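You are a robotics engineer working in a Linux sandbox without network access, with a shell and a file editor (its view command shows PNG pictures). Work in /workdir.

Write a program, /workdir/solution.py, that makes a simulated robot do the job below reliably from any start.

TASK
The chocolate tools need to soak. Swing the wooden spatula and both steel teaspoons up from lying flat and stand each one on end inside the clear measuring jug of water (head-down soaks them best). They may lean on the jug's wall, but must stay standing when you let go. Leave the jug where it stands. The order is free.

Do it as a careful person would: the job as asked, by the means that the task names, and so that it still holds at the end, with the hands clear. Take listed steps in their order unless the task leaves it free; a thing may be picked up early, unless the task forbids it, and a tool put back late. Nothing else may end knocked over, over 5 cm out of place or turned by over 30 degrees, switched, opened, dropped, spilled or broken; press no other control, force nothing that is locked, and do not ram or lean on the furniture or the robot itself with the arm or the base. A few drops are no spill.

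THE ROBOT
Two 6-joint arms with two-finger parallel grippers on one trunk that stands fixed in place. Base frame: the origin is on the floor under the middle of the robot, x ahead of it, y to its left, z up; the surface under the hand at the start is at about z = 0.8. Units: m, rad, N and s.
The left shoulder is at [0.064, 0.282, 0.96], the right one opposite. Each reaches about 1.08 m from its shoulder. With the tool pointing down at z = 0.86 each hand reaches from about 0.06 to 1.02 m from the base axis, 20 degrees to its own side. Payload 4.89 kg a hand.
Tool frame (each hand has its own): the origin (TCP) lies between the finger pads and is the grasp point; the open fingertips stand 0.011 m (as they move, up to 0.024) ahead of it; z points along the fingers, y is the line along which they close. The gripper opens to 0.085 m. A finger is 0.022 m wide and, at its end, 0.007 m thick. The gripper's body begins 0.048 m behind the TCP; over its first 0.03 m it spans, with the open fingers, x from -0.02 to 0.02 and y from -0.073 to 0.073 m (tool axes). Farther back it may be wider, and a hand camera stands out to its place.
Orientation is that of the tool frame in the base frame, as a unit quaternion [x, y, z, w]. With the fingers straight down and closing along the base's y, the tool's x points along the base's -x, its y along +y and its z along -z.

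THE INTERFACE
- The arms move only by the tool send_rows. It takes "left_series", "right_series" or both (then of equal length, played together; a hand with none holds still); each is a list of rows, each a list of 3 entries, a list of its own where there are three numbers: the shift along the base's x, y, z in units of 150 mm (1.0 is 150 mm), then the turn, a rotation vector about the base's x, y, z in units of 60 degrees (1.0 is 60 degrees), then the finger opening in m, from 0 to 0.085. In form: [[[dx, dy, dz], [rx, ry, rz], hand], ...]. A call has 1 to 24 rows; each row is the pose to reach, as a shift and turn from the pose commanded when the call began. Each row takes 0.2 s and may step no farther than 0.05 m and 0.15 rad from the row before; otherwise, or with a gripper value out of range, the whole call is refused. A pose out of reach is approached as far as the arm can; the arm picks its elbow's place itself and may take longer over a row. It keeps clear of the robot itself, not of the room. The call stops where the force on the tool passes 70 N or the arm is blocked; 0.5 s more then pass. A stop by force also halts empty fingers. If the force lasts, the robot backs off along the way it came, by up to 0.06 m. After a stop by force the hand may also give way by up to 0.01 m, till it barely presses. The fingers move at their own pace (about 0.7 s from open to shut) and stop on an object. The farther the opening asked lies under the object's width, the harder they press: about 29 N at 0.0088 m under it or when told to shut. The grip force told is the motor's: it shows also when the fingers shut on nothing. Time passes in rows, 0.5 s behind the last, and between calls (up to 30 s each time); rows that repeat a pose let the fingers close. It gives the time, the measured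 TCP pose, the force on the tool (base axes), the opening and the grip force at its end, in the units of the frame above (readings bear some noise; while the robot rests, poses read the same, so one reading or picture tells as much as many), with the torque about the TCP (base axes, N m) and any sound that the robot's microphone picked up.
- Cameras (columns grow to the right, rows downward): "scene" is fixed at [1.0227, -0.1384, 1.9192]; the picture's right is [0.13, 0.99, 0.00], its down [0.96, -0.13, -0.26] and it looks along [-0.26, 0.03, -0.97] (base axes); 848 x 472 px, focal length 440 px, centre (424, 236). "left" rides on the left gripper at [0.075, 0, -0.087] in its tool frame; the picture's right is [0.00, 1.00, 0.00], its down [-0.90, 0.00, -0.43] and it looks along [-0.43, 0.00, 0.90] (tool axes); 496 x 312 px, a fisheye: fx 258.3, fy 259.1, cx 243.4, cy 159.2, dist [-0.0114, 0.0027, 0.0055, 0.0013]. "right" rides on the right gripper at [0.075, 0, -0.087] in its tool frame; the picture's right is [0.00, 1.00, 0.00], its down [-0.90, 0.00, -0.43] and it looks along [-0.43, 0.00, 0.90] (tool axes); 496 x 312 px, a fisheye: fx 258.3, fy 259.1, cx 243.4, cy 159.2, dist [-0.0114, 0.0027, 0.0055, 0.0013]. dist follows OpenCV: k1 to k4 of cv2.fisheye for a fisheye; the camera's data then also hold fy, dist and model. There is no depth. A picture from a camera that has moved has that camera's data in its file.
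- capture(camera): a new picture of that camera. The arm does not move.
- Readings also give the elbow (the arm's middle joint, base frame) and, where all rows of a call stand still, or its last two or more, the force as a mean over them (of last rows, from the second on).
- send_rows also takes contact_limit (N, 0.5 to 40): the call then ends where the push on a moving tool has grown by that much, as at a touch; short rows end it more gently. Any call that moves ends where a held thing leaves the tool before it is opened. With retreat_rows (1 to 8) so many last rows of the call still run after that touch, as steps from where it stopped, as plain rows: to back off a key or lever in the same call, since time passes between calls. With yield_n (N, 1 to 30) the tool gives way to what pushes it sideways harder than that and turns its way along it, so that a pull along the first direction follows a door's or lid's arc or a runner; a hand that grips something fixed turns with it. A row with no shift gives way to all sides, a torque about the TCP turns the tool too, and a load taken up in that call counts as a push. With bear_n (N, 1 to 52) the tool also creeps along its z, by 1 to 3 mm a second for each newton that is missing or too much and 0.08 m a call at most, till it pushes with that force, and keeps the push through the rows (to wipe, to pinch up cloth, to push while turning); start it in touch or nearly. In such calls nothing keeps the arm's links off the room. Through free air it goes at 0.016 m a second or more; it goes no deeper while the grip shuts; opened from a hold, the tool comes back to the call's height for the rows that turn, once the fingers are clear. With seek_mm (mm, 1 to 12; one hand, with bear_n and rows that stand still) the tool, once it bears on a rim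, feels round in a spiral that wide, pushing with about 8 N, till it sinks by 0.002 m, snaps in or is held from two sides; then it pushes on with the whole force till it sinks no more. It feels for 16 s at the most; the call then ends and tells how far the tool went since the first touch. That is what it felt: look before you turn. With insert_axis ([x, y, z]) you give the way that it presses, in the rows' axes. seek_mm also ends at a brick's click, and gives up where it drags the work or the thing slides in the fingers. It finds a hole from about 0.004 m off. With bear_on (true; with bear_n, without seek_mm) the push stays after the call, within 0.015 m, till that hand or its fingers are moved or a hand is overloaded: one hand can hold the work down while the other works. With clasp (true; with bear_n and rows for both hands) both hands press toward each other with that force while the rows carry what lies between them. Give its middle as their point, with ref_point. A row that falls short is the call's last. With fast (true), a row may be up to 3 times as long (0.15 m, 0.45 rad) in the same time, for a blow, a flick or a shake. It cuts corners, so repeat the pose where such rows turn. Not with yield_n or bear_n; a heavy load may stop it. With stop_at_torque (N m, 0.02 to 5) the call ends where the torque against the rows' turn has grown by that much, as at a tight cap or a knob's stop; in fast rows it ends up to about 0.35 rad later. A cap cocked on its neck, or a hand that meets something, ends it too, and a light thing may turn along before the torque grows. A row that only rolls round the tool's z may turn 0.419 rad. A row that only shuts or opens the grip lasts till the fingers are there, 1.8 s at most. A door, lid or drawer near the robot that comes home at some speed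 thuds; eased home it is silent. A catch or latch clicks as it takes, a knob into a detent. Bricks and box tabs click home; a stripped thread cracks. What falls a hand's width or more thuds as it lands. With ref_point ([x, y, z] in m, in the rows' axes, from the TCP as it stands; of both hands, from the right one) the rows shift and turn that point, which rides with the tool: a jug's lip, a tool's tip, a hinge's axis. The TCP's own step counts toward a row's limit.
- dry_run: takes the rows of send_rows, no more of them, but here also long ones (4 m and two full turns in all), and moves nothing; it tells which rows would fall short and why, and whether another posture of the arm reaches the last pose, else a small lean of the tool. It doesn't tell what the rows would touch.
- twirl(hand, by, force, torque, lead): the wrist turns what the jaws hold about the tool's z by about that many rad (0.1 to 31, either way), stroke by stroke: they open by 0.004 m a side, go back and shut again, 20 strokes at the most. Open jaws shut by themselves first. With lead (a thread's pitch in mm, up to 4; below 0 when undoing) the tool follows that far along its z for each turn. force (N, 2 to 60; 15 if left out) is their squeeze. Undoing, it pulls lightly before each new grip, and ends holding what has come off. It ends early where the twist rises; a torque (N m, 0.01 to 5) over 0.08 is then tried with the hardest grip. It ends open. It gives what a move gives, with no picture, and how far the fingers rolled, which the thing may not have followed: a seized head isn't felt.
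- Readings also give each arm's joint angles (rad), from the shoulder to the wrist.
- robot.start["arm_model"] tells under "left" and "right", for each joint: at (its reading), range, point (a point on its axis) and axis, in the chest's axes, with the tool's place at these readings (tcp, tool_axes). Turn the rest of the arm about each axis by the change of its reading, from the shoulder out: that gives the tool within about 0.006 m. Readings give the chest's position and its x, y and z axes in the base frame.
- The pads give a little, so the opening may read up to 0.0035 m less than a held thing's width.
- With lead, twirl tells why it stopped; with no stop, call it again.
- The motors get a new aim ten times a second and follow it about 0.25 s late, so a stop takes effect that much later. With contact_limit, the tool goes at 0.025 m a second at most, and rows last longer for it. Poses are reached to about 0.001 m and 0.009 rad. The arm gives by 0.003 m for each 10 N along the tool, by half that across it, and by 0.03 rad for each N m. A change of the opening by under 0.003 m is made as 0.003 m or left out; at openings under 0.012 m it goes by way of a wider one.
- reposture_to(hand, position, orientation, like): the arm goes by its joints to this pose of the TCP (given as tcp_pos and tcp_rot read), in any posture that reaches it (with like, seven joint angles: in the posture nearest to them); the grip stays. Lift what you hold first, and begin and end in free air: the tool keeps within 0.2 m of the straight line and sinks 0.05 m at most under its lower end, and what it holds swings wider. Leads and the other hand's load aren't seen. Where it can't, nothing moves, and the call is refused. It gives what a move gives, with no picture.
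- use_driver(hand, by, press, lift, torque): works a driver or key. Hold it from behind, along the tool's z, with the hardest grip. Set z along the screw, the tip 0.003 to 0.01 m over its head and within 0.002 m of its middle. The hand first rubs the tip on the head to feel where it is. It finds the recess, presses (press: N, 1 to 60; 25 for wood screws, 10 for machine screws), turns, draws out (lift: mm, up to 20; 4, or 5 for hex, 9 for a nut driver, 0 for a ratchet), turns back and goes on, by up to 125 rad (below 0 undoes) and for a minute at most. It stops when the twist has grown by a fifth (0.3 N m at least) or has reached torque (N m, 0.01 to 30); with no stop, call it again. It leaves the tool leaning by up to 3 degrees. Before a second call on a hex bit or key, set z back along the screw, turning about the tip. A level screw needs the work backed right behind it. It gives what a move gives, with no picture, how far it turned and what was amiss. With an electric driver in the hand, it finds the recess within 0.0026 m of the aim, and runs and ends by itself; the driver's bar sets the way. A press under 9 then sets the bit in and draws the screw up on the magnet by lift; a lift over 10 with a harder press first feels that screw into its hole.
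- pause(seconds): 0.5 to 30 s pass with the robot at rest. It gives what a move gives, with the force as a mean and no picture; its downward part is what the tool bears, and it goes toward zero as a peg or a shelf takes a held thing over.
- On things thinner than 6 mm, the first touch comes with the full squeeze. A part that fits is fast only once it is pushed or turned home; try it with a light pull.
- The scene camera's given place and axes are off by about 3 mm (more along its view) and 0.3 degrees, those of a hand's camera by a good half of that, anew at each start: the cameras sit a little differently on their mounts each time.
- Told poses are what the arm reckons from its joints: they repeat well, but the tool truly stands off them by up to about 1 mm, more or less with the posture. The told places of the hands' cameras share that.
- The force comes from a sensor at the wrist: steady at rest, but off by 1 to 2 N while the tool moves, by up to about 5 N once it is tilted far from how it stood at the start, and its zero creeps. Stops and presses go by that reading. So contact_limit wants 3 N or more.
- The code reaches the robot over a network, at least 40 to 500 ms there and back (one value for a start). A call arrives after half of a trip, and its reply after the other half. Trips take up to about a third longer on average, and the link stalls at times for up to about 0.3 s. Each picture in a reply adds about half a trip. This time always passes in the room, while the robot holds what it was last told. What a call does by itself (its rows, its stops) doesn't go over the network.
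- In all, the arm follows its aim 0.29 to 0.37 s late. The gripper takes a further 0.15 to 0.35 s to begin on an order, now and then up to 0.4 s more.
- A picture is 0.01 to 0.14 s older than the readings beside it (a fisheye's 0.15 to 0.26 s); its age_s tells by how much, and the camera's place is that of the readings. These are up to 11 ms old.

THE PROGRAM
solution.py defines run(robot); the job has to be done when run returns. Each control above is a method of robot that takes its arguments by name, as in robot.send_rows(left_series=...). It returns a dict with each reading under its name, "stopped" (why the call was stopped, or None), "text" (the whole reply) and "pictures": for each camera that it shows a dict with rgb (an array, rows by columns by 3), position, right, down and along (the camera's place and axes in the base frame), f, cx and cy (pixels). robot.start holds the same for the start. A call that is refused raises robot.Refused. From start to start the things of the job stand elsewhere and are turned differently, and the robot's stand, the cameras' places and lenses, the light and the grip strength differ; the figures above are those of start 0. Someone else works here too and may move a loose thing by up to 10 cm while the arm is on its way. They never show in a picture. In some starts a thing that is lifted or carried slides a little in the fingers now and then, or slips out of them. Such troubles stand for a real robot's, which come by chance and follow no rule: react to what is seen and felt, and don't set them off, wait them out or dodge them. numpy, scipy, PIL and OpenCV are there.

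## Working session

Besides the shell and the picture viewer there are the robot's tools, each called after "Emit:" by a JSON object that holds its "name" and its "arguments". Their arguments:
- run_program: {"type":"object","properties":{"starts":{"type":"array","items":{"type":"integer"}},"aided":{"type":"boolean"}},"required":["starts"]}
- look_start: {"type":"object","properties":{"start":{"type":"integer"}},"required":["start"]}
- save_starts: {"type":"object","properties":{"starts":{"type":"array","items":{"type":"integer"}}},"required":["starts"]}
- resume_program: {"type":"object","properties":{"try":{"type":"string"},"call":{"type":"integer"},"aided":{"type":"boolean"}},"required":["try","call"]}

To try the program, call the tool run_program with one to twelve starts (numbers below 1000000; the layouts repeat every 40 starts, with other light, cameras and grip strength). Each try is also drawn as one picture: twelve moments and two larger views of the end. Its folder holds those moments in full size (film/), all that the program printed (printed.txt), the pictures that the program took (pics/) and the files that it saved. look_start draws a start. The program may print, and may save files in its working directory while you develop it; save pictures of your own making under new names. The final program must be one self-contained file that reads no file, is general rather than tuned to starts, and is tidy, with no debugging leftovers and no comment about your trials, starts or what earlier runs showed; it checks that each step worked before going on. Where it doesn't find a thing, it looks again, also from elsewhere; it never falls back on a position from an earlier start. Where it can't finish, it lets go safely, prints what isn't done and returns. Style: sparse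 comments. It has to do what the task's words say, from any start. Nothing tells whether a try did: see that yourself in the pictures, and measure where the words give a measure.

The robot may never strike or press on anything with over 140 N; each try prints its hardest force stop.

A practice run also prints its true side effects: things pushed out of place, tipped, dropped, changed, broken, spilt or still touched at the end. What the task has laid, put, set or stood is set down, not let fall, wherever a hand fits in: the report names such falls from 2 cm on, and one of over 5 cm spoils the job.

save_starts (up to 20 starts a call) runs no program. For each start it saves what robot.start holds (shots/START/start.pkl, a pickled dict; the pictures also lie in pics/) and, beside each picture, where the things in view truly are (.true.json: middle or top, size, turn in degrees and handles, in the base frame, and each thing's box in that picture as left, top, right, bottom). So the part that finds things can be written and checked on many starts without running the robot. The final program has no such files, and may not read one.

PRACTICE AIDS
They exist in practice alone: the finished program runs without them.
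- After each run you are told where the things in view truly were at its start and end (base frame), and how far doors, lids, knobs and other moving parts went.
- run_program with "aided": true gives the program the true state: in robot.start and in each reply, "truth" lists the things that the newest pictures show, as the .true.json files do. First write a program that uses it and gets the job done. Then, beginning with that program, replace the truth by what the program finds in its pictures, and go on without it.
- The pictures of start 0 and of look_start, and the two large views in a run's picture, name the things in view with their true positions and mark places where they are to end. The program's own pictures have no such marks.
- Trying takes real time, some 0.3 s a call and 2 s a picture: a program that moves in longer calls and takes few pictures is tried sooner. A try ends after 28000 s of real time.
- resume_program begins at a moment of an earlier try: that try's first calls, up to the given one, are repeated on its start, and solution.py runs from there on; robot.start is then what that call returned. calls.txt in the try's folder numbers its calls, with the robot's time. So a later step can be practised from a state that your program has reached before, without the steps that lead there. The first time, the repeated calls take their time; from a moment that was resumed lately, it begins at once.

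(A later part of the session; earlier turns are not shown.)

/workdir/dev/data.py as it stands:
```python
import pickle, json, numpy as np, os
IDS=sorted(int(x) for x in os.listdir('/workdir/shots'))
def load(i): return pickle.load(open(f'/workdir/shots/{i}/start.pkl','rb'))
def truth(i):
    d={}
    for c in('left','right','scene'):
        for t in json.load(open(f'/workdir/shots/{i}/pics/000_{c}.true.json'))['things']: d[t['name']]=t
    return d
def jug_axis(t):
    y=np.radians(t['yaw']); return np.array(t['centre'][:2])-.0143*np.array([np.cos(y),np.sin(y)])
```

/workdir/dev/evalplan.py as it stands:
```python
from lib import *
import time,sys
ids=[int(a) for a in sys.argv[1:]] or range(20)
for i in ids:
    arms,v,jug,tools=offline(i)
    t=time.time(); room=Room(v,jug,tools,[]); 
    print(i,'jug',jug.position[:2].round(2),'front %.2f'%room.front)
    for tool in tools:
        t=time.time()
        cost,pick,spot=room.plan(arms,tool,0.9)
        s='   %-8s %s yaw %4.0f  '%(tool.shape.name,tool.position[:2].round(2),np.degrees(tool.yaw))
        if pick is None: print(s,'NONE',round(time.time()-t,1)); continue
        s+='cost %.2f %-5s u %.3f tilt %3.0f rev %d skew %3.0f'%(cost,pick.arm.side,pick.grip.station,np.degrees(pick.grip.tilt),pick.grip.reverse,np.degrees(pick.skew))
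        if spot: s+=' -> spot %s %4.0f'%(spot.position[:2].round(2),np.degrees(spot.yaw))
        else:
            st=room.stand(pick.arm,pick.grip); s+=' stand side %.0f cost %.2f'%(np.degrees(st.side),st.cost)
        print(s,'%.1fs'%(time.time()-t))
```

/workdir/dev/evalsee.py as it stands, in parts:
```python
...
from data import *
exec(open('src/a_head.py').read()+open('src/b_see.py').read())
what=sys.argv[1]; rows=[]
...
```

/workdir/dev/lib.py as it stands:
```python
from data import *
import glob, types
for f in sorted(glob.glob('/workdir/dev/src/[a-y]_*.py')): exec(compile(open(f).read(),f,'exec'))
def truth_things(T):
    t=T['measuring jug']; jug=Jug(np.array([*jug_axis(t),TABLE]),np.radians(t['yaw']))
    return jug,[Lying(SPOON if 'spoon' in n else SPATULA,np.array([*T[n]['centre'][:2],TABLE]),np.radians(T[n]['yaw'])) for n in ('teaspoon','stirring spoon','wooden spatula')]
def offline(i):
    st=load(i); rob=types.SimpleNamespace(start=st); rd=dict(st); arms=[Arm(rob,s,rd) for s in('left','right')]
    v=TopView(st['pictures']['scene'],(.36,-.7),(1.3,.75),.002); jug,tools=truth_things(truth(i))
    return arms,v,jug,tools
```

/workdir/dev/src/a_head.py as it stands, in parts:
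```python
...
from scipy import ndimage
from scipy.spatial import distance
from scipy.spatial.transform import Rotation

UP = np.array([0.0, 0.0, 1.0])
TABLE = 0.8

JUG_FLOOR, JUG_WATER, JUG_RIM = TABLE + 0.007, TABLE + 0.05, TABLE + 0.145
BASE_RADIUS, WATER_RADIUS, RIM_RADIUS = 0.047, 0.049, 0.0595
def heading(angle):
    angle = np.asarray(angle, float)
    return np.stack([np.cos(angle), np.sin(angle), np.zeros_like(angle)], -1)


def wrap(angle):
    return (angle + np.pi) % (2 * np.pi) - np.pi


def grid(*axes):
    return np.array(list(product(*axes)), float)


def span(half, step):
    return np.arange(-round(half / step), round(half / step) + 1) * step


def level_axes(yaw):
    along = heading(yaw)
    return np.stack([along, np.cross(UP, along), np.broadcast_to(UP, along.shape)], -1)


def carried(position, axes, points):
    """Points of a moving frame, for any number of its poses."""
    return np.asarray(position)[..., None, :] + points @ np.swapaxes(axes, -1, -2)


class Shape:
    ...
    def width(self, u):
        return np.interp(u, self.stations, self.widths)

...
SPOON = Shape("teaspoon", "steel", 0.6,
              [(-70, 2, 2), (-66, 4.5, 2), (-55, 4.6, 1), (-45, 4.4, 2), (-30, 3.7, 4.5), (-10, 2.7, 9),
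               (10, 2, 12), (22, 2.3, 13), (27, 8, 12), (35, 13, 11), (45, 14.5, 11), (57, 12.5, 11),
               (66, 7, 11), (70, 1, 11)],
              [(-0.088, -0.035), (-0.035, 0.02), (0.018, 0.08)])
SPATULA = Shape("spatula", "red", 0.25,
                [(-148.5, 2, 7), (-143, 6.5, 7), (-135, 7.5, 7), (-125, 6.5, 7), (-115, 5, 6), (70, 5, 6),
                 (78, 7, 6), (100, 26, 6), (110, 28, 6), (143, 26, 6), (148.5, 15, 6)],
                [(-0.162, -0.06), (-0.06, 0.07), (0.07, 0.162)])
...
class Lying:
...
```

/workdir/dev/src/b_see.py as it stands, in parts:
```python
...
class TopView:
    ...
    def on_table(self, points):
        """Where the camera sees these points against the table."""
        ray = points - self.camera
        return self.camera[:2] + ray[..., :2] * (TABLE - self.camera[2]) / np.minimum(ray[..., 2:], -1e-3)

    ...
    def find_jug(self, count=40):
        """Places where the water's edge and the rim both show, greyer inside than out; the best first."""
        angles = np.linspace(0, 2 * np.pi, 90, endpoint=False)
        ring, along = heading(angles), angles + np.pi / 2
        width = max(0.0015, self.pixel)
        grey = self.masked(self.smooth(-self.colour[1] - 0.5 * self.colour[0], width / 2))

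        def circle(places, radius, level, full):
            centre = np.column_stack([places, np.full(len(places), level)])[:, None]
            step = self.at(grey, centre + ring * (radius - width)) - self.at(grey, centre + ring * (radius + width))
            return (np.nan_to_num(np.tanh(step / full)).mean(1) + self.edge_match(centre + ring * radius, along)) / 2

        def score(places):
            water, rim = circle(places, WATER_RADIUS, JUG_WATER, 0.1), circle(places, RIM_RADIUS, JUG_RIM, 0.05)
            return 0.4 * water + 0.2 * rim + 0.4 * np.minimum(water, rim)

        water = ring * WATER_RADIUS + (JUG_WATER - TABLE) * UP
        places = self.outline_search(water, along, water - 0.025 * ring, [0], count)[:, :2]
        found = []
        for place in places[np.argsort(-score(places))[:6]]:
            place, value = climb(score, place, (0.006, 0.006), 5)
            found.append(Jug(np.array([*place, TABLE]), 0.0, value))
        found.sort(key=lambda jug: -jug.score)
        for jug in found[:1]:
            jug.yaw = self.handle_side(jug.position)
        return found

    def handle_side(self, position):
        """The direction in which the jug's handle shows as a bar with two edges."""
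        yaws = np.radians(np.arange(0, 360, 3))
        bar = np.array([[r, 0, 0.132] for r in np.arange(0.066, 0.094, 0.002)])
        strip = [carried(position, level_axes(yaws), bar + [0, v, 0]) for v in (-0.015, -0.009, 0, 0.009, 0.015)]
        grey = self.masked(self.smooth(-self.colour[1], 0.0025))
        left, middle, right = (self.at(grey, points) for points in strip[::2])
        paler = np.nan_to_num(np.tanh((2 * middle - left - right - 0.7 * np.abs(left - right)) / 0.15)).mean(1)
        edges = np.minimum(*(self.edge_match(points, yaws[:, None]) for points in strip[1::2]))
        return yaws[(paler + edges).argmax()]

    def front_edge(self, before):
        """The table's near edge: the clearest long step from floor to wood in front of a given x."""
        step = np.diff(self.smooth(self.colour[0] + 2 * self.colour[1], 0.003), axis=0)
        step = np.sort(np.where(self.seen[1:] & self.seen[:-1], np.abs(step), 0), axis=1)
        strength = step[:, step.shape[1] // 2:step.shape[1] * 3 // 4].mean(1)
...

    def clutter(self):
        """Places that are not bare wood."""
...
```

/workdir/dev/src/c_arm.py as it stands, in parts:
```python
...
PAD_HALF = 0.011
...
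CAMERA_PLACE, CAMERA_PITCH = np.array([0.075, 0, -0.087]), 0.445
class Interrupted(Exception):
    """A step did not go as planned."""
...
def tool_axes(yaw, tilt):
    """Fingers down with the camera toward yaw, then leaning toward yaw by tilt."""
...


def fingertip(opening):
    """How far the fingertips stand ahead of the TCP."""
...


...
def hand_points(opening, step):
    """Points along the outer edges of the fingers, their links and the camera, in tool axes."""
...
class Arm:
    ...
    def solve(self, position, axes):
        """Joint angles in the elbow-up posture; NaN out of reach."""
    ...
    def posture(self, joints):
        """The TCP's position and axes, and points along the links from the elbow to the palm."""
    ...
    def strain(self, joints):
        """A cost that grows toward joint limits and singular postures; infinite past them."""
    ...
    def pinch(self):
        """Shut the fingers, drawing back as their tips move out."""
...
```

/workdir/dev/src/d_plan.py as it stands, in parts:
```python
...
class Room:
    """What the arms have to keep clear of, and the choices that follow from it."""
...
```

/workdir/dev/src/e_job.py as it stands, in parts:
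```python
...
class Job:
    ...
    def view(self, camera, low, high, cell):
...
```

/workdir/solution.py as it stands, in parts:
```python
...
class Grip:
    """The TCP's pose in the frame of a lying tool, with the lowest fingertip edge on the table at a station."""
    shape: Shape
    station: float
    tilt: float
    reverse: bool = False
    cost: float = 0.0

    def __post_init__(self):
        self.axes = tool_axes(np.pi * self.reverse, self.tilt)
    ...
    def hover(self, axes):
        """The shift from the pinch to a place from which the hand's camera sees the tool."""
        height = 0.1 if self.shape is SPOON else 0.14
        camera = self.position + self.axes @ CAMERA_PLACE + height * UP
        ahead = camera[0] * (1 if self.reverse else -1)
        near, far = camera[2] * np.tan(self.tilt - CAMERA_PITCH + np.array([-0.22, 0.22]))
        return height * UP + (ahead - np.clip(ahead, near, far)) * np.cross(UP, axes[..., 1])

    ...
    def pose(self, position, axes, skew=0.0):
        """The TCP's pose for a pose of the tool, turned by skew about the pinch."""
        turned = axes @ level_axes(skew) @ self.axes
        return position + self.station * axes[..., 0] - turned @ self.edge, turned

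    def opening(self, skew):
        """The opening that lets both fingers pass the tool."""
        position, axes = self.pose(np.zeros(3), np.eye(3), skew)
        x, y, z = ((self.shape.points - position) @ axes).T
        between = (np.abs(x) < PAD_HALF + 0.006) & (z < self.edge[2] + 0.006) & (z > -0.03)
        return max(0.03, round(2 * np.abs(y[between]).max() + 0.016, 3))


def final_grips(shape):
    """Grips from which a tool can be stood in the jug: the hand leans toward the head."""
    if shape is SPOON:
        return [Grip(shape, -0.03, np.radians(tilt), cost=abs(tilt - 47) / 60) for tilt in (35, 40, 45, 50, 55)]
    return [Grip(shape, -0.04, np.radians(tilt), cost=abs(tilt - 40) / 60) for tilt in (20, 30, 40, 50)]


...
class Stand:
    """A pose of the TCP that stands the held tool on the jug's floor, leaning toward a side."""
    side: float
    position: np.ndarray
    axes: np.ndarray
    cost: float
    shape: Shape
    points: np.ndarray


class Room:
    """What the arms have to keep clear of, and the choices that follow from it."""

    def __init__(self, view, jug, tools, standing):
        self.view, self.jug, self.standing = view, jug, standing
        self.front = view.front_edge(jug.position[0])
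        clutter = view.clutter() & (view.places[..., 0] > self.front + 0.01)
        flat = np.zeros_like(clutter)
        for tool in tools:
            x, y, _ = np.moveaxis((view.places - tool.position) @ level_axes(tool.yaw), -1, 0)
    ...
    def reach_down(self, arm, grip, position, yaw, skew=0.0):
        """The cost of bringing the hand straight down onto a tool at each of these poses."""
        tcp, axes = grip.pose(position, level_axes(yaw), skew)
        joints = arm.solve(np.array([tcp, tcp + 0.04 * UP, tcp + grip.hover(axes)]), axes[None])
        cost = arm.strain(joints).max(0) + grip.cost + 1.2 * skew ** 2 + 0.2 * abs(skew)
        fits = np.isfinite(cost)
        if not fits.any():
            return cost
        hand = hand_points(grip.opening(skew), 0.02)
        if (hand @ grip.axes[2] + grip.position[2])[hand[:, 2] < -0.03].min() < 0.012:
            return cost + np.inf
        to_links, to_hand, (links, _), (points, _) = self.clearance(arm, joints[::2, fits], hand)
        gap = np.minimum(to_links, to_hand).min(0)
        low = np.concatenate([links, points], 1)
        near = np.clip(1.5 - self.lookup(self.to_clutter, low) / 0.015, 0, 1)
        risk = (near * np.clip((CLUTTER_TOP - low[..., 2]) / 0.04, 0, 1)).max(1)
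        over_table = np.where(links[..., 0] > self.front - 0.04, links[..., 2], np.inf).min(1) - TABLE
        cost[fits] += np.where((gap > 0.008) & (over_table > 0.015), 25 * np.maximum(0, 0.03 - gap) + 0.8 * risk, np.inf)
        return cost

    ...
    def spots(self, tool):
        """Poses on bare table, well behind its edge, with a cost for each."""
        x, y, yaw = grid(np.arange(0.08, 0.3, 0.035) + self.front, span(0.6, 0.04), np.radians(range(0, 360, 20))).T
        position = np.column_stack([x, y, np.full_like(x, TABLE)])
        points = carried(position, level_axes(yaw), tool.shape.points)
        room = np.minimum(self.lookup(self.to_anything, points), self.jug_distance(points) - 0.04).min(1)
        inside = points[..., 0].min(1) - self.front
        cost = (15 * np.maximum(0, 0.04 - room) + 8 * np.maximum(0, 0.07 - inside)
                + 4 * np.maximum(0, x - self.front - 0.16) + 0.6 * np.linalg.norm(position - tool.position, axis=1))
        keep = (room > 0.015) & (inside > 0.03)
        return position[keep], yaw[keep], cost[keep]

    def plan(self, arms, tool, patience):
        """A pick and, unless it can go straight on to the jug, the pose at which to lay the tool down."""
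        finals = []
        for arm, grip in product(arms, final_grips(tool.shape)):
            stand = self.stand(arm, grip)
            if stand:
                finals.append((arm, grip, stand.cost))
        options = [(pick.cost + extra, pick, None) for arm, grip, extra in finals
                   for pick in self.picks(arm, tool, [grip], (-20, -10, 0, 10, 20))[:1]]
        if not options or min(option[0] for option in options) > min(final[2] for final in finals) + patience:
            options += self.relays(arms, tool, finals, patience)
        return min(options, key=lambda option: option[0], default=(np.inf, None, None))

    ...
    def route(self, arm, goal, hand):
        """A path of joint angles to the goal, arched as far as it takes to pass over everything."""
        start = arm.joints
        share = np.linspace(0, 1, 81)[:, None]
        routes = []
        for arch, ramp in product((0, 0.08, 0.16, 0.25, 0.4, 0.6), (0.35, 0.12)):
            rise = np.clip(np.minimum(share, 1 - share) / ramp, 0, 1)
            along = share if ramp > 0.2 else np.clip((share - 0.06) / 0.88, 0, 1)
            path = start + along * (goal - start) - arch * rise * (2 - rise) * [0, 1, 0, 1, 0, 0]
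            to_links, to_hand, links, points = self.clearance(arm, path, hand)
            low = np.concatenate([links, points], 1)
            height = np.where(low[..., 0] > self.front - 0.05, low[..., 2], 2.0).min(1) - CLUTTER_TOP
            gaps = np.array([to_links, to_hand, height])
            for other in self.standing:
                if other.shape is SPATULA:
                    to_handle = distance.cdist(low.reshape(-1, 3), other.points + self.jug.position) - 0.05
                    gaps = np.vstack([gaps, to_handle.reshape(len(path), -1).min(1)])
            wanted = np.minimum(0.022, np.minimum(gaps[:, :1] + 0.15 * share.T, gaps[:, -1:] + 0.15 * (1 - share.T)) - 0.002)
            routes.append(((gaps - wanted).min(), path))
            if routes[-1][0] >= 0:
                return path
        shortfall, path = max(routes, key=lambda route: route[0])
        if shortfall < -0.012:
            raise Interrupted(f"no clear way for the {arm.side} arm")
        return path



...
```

```bash
cd /workdir/dev; export OMP_NUM_THREADS=1 OPENBLAS_NUM_THREADS=1
cat > t3.py <<'EOF'
from lib import *
from PIL import Image
import sys
out=[]
for i in map(int,sys.argv[1:]):
    arms,v,jug,tools=offline(i)
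    room=Room(v,jug,tools,[])
    odd=room.to_clutter==0
    closed=ndimage.binary_fill_holes(ndimage.distance_transform_edt(~odd)<=5)
    solid=ndimage.distance_transform_edt(closed)>13
    solid=ndimage.distance_transform_edt(~solid)<=9
    im=v.rgb.copy(); im[solid]=im[solid]*.5+[120,0,0]; im[odd]=im[odd]*.5+[0,0,120]
    out.append(im[50:,::1][::-1,::-1])
Image.fromarray(np.vstack([np.hstack(out[i:i+2]) for i in range(0,len(out),2)])).save('z.png')
EOF
python t3.py 0 3 7 50 93 136
```

```text
(no output)
```

View /workdir/dev/z.png

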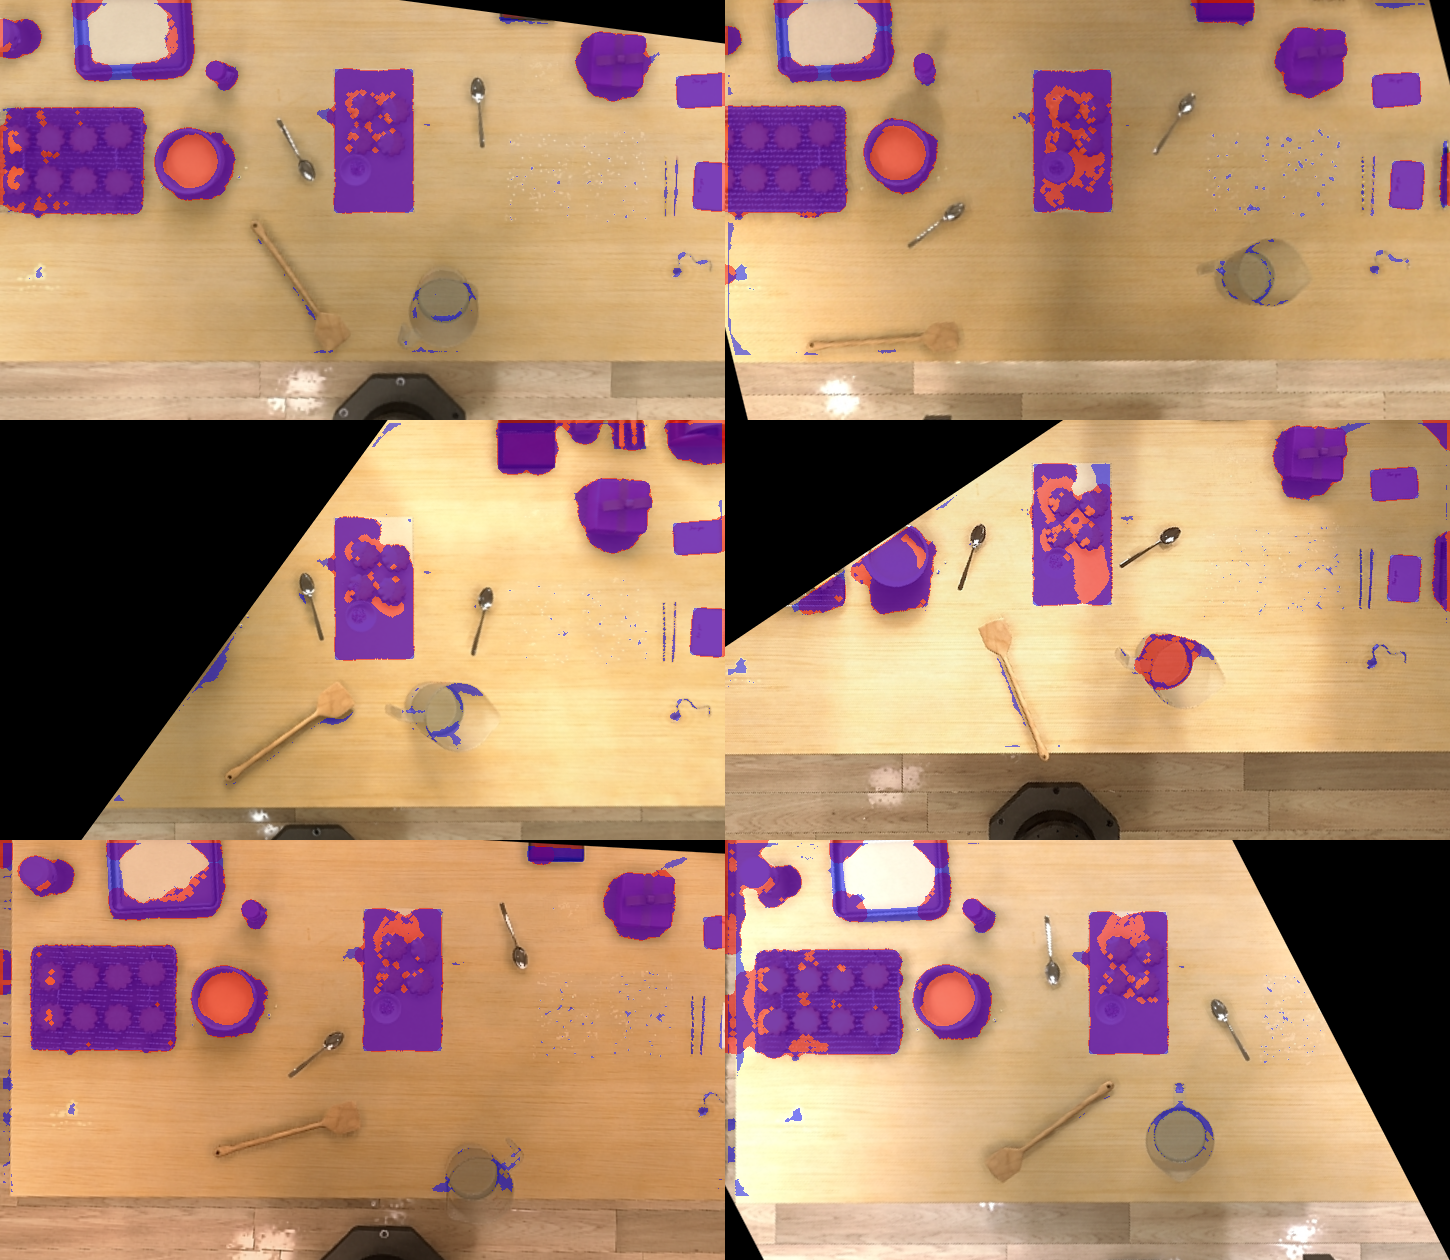

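```bash
cd /workdir/dev; export OMP_NUM_THREADS=1 OPENBLAS_NUM_THREADS=1
cat > src/d_plan.py <<'EOF'


# ---------------------------------------------------------------- planning

CLUTTER_TOP = TABLE + 0.065
ABOVE_JUG = (JUG_RIM - JUG_FLOOR + 0.03) * UP


@dataclass
class Grip:
    """The TCP's pose in the frame of a lying tool, with the lowest fingertip edge on the table at a station."""
    shape: Shape
    station: float
    tilt: float
    reverse: bool = False
    cost: float = 0.0

    def __post_init__(self):
        self.axes = tool_axes(np.pi * self.reverse, self.tilt)
        self.edge = np.array([-PAD_HALF * np.sign(self.tilt), 0, fingertip(0.01)])
        self.position = np.array([self.station, 0, 0]) - self.axes @ self.edge

    def held(self):
        return (self.shape.points - self.position) @ self.axes

    def pose(self, position, axes, skew=0.0):
        """The TCP's pose for a pose of the tool, turned by skew about the pinch."""
        turned = axes @ level_axes(skew) @ self.axes
        return position + self.station * axes[..., 0] - turned @ self.edge, turned

    def hover(self, axes):
        """The shift from the pinch to a place from which the hand's camera sees the tool."""
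        height = 0.1 if self.shape is SPOON else 0.14
        camera = self.position + self.axes @ CAMERA_PLACE + height * UP
        ahead = camera[0] * (1 if self.reverse else -1)
        near, far = camera[2] * np.tan(self.tilt - CAMERA_PITCH + np.array([-0.22, 0.22]))
        return height * UP + (ahead - np.clip(ahead, near, far)) * np.cross(UP, axes[..., 1])

    def opening(self, skew):
        """The opening that lets both fingers pass the tool."""
        position, axes = self.pose(np.zeros(3), np.eye(3), skew)
        x, y, z = ((self.shape.points - position) @ axes).T
        between = (np.abs(x) < PAD_HALF + 0.006) & (z < self.edge[2] + 0.006) & (z > -0.03)
        return max(0.03, round(2 * np.abs(y[between]).max() + 0.016, 3))


@cache
def final_grips(shape):
    """Grips from which a tool can be stood in the jug: the hand leans toward the head."""
    if shape is SPOON:
        return [Grip(shape, -0.033, np.radians(tilt)) for tilt in (51, 56)]
    return [Grip(shape, -0.035, np.radians(tilt), cost=(50 - tilt) / 60) for tilt in (30, 40, 50)]


@cache
def moving_grips(shape):
    """Grips for laying a tool down elsewhere, the cheapest near its balance point."""
    stations = (0.003, -0.012, -0.03, -0.042, -0.054) if shape is SPOON else (0.03, -0.02, -0.08)
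    grips = []
    for station, tilt, reverse in product(stations, (-40, -32, -25, -15, 0, 15, 25, 32, 40, 48, 56), (False, True)):
        head_side = (tilt > 0) != reverse
        if shape is SPOON and station > 0 and (tilt == 0 or head_side and abs(tilt) < 35):
            station -= 0.006
        flimsy = 50 * max(0, -0.03 - station) if shape is SPOON else 0
        cost = abs(tilt) / 150 + 6 * abs(station - stations[0]) + flimsy
        grips.append(Grip(shape, station, np.radians(tilt), reverse, cost))
    return grips


@dataclass
class Pick:
    arm: Arm
    grip: Grip
    skew: float
    cost: float

    def pose(self, tool):
        return self.grip.pose(tool.position, level_axes(tool.yaw), self.skew)


@dataclass
class Stand:
    """A pose of the TCP that stands the held tool on the jug's floor, leaning toward a side."""
    shape: Shape
    side: float
    position: np.ndarray
    axes: np.ndarray
    cost: float


def apart(*gaps):
    """Distance from a box, given the gaps along its axes; negative inside."""
    return np.sqrt(sum(np.maximum(gap, 0) ** 2 for gap in gaps)) + np.minimum(np.max(gaps, 0), 0)


class Room:
    """What the arms have to keep clear of, and the choices that follow from it."""

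    def __init__(self, view, jug, tools, standing):
        self.view, self.jug, self.standing = view, jug, standing
        self.front = view.front_edge(jug.position[0])
        known = view.places[..., 0] < self.front + 0.01
        for level in (0, 0.07, 0.145):
            known |= np.linalg.norm(view.places[..., :2] - view.on_table(jug.position + level * UP), axis=-1) < 0.075
        flat = np.zeros_like(known)
        for tool in tools:
            x, y, _ = np.moveaxis((view.places - tool.position) @ level_axes(tool.yaw), -1, 0)
            flat |= (np.abs(x) < tool.shape.end + 0.015) & (np.abs(y) < tool.shape.width(x) + 0.016)
        specks = view.clutter() & ~known & ~flat
        cores = self.way_to(~ndimage.binary_fill_holes(self.way_to(specks) < 0.011)) > 0.026
        self.to_solid = np.minimum(self.way_to(cores) - 0.018, self.way_to(~view.seen & ~known) + 0.01)
        self.to_speck = self.way_to(specks)
        self.to_anything = np.minimum(self.to_solid, self.way_to(specks | flat))

    def way_to(self, mask):
        return ndimage.distance_transform_edt(~mask) * self.view.cell

    def lookup(self, values, points):
        cells = np.nan_to_num((points[..., :2] - self.view.low) / self.view.cell).round().astype(int)
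        return values[np.clip(cells[..., 0], 0, len(values) - 1), np.clip(cells[..., 1], 0, values.shape[1] - 1)]

    def jug_distance(self, points, hollow=False):
        """Distance from the jug and from a spatula that stands in it."""
        x, y, z = np.moveaxis((points - self.jug.position) @ level_axes(self.jug.yaw), -1, 0)
        z = z + TABLE
        out = np.hypot(x, y) - np.interp(z, [TABLE, JUG_RIM], [BASE_RADIUS, RIM_RADIUS])
        parts = [apart(np.abs(out + 0.001) - 0.0015 if hollow else out, z - JUG_RIM),
                 apart(np.abs(x - 0.08) - 0.022, np.abs(y) - 0.013, z - JUG_RIM + 0.005),
                 apart(np.abs(x + 0.066) - 0.007, np.abs(y) - 0.02, np.abs(z - JUG_RIM + 0.015) - 0.015)]
        for other in self.standing:
            if other.shape is SPATULA:
                handle = (0.053 + 0.25 * (z - JUG_RIM))[..., None] * heading(other.side - self.jug.yaw)
                thickness = 0.008 + 0.2 * np.maximum(z - JUG_RIM, 0)
                parts.append(apart(np.hypot(x - handle[..., 0], y - handle[..., 1]) - thickness, z - TABLE - 0.305))
        return np.min(parts, 0)

    def clearance(self, arm, joints, hand, hollow=False):
        """Least distance of the links and of the hand's points from the jug, and the undersides of both."""
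        position, axes, links = arm.posture(joints)
        points = carried(position, axes, hand)
        return (self.jug_distance(links).min(-1) - arm.LINK_RADIUS, self.jug_distance(points, hollow).min(-1),
                links - arm.LINK_RADIUS * UP, points)

    def risk(self, points, radius):
        """The cost of bringing these points down over clutter."""
        solid = np.clip(1 + (radius - self.lookup(self.to_solid, points)) / 0.012, 0, 1)
        speck = np.clip(1 + (radius - self.lookup(self.to_speck, points)) / 0.012, 0, 1)
        depth = CLUTTER_TOP - points[..., 2]
        return (2.0 * solid * np.clip(depth / 0.03, 0, 1) + 0.3 * speck * np.clip(depth / 0.02 - 2, 0, 1)).max(-1)

    def reach_down(self, arm, grip, position, yaw, skew=0.0):
        """The cost of bringing the hand straight down onto a tool at each of these poses."""
        tcp, axes = grip.pose(position, level_axes(yaw), skew)
        joints = arm.solve(np.array([tcp, tcp + 0.04 * UP, tcp + grip.hover(axes)]), axes[None])
        cost = arm.strain(joints).max(0) + grip.cost + 1.2 * skew ** 2 + 0.2 * abs(skew)
        fits = np.isfinite(cost)
        if not fits.any():
            return cost
        hand = hand_points(grip.opening(skew), 0.02)
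        if (hand @ grip.axes[2] + grip.position[2])[hand[:, 2] < -0.03].min() < 0.012:
            return cost + np.inf
        to_links, to_hand, (links, _), (points, _) = self.clearance(arm, joints[::2, fits], hand)
        gap = np.minimum(to_links, to_hand).min(0)
        over_table = np.where(links[..., 0] > self.front - 0.04, links[..., 2], np.inf).min(1) - TABLE
        risk = np.maximum(self.risk(links, 0.035), self.risk(points, 0.0))
        cost[fits] += np.where((gap > 0.006) & (over_table > 0.015), 25 * np.maximum(0, 0.03 - gap) + risk, np.inf)
        return cost

    def picks(self, arm, tool, grips, skews):
        """For each grip that can be had, its best pick; the cheapest first."""
        found = []
        for grip in grips:
            best = Pick(arm, grip, 0.0, np.inf)
            for skew in np.radians(sorted(skews, key=abs)):
                if grip.cost + 1.2 * skew ** 2 < best.cost and grip.opening(skew) < 0.075:
                    cost = self.reach_down(arm, grip, tool.position[None], np.array([tool.yaw]), skew)[0]
                    best = min(best, Pick(arm, grip, skew, cost), key=lambda pick: pick.cost)
            found.append(best)
        return sorted((pick for pick in found if np.isfinite(pick.cost)), key=lambda pick: pick.cost)

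    def stand(self, arm, grip, blocked=()):
        """The best way to stand a held tool in the jug with its head near the wall, or None."""
        shape = grip.shape
        feet, leans, rolls = ((0.021, 0.024), (4, 6), (0,)) if shape is SPOON else ((0.02,), (9,), (0, 180))
        side, foot, lean, roll = grid(np.radians(range(0, 360, 10)), feet, np.radians(leans), np.radians(rolls)).T
        turn = Rotation.from_euler("ZYX", np.column_stack([side + np.pi, np.pi / 2 - lean, roll])).as_matrix()
        origin = self.jug.position + foot[:, None] * heading(side) + (JUG_FLOOR - TABLE) * UP - turn @ shape.tip
        position, axes = origin + turn @ grip.position, turn @ grip.axes
        joints = arm.solve(np.array([position, position + ABOVE_JUG]), axes[None])
        cost = arm.strain(joints).max(0) + 30 * (max(feet) - foot) + 0.15 * (1 - np.sin(joints[0, :, 4]))
        for other in self.standing:
            cost += 2 * (np.abs(wrap(side - other.side)) - 2.1) ** 2
        for other in blocked:
            cost += 8 * np.maximum(0, 1 - np.abs(wrap(side - other.side)))
        fits = np.isfinite(cost)
        if not fits.any():
            return None
        to_links, to_hand, _, _ = self.clearance(arm, joints[0, fits], hand_points(0.016, 0.004), hollow=True)
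        cost[fits] += np.where((to_links > 0.012) & (to_hand > 0.002), 100 * np.maximum(0, 0.009 - to_hand), np.inf)
        best = np.nan_to_num(cost, nan=np.inf).argmin()
        return Stand(shape, side[best], position[best], axes[best], cost[best]) if np.isfinite(cost[best]) else None

    def spots(self, shape, near):
        """Poses on bare table, well behind its edge, with a cost for each."""
        x, y, yaw = grid(np.arange(0.08, 0.3, 0.035) + self.front, span(0.6, 0.04), np.radians(range(0, 360, 20))).T
        position = np.column_stack([x, y, np.full_like(x, TABLE)])
        points = carried(position, level_axes(yaw), shape.points)
        room = np.minimum(self.lookup(self.to_anything, points), self.jug_distance(points) - 0.04).min(1)
        inside = points[..., 0].min(1) - self.front
        cost = (15 * np.maximum(0, 0.04 - room) + 8 * np.maximum(0, 0.07 - inside)
                + 4 * np.maximum(0, x - self.front - 0.16) + 0.6 * np.linalg.norm(position - near, axis=1))
        keep = (room > 0.015) & (inside > 0.03)
        return position[keep], yaw[keep], cost[keep]

    def spot_for(self, arm, grip):
        """The nearest good place to lay the held tool down, or None."""
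        position, yaw, cost = self.spots(grip.shape, arm.position)
        cost = cost + self.reach_down(arm, grip, position, yaw)
        return Lying(grip.shape, position[cost.argmin()], yaw[cost.argmin()]) if np.isfinite(cost).any() else None

    def plan(self, arms, tool, patience):
        """A pick and, unless it can go straight on to the jug, the pose at which to lay the tool down."""
        stands = [(arm, grip, self.stand(arm, grip)) for arm, grip in product(arms, final_grips(tool.shape))]
        finals = [(arm, grip, stand.cost) for arm, grip, stand in stands if stand]
        if not finals:
            return None, None
        options = [(pick.cost + extra, pick, None) for arm, grip, extra in finals
                   for pick in self.picks(arm, tool, [grip], (-20, -10, 0, 10, 20))]
        if not options or min(option[0] for option in options) > min(final[2] for final in finals) + patience:
            options += self.relays(arms, tool, finals, patience - 0.5)
        return min(options, key=lambda option: option[0], default=(0, None, None))[1:]

    def relays(self, arms, tool, finals, fee):
        position, yaw, cost = self.spots(tool.shape, tool.position)
        cost = cost + fee + np.min([self.reach_down(arm, grip, position, yaw) + extra for arm, grip, extra in finals], 0)
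        keep = np.argsort(cost)[:400]
        position, yaw, cost = position[keep], yaw[keep], cost[keep]
        options = []
        for arm in arms:
            for pick in self.picks(arm, tool, moving_grips(tool.shape), range(-50, 51, 10))[:8]:
                turn = np.abs(wrap(yaw - tool.yaw - pick.skew))
                total = cost + pick.cost + 0.5 * self.reach_down(arm, pick.grip, position, yaw) + 0.03 * turn
                if np.isfinite(total).any():
                    options.append((total.min(), pick, Lying(tool.shape, position[total.argmin()], yaw[total.argmin()])))
        return options

    def route(self, arm, goal, hand):
        """A path of joint angles to the goal, arched as far as it takes to pass over everything."""
        start = arm.joints
        share = np.linspace(0, 1, 81)[:, None]
        routes = []
        for arch, ramp in product((0, 0.08, 0.16, 0.25, 0.4, 0.6), (0.35, 0.12)):
            rise = np.clip(np.minimum(share, 1 - share) / ramp, 0, 1)
            along = share if ramp > 0.2 else np.clip((share - 0.06) / 0.88, 0, 1)
            path = start + along * (goal - start) - arch * rise * (2 - rise) * [0, 1, 0, 1, 0, 0]
            to_links, to_hand, links, points = self.clearance(arm, path, hand)
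            low = np.concatenate([links, points], 1)
            height = np.where(low[..., 0] > self.front - 0.05, low[..., 2], 2.0).min(1) - CLUTTER_TOP
            gaps = np.array([to_links, to_hand, height])
            at_ends = np.minimum(gaps[:, :1] + 0.15 * share.T, gaps[:, -1:] + 0.15 * (1 - share.T))
            routes.append(((gaps - np.minimum(0.024, at_ends - 0.002)).min(), path))
            if routes[-1][0] >= 0:
                return path
        shortfall, path = max(routes, key=lambda route: route[0])
        if shortfall < -0.012:
            raise Interrupted(f"no clear way for the {arm.side} arm")
        return path
EOF
python - <<'EOF'
def sub(f,a,b,n=1):
    s=open(f).read(); assert a in s,(f,a); open(f,'w').write(s.replace(a,b,n))
sub('src/a_head.py','TABLE + 0.007, TABLE + 0.05','TABLE + 0.006, TABLE + 0.05')
sub('src/b_see.py','''        for jug in found[:1]:
            jug.yaw = self.handle_side(jug.position)
        return found

    def handle_side(self, position):
        """The direction in which the jug's handle shows as a bar with two edges."""
        yaws = np.radians(np.arange(0, 360, 3))
''','''        return found

    def handle_votes(self, position):
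        """For each direction, how clearly the jug's handle shows there as a bar with two edges."""
''')
sub('src/b_see.py','level_axes(yaws), bar +','level_axes(COMPASS), bar +')
sub('src/b_see.py','''yaws[:, None]) for points in strip[1::2]))
        return yaws[(paler + edges).argmax()]''','''COMPASS[:, None]) for points in strip[1::2]))
        return paler + edges''')
sub('src/a_head.py','TABLE = 0.8\n','TABLE = 0.8\nCOMPASS = np.radians(np.arange(0, 360, 3))\n')
sub('src/a_head.py','from scipy.spatial import distance\n','')
sub('evalplan.py','cost,pick,spot=','pick,spot=')
sub('evalplan.py','%(cost,','%(pick.cost,')
EOF
python evalplan.py 2>&1 | cut -c1-150
```

```text
0 jug [ 0.72 -0.14] front 0.58
Traceback (most recent call last):
  File "/workdir/dev/evalplan.py", line 10, in <module>
    pick,spot=room.plan(arms,tool,0.9)
              ~~~~~~~~~^^^^^^^^^^^^^^^
  File "/workdir/dev/src/d_plan.py", line 223, in plan
    stands = [(arm, grip, self.stand(arm, grip)) for arm, grip in product(arms, final_grips(tool.shape))]
                          ~~~~~~~~~~^^^^^^^^^^^
  File "/workdir/dev/src/d_plan.py", line 198, in stand
    to_links, to_hand, _, _ = self.clearance(arm, joints[0, fits], hand_points(0.016, 0.004), hollow=True)
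                              ~~~~~~~~~~~~~~^^^^^^^^^^^^^^^^^^^^^^^^^^^^^^^^^^^^^^^^^^^^^^^^^^^^^^^^^^^^^^
  File "/workdir/dev/src/d_plan.py", line 141, in clearance
    return (self.jug_distance(links).min(-1) - arm.LINK_RADIUS, self.jug_distance(points, hollow).min(-1),
            ~~~~~~~~~~~~~~~~~^^^^^^^
  File "/workdir/dev/src/d_plan.py", line 127, in jug_distance
    parts = [apart(np.abs(out + 0.001) - 0.0015 if hollow else out, z - JUG_RIM),
             ~~~~~^^^^^^^^^^^^^^^^^^^^^^^^^^^^^^^^^^^^^^^^^^^^^^^^^^^^^^^^^^^^^^
  File "/workdir/dev/src/e_job.py", line 10, in apart
    return np.linalg.norm(a.position - b.position)
                          ^^^^^^^^^^
AttributeError: 'numpy.ndarray' object has no attribute 'position'. Did you mean: 'partition'?
```

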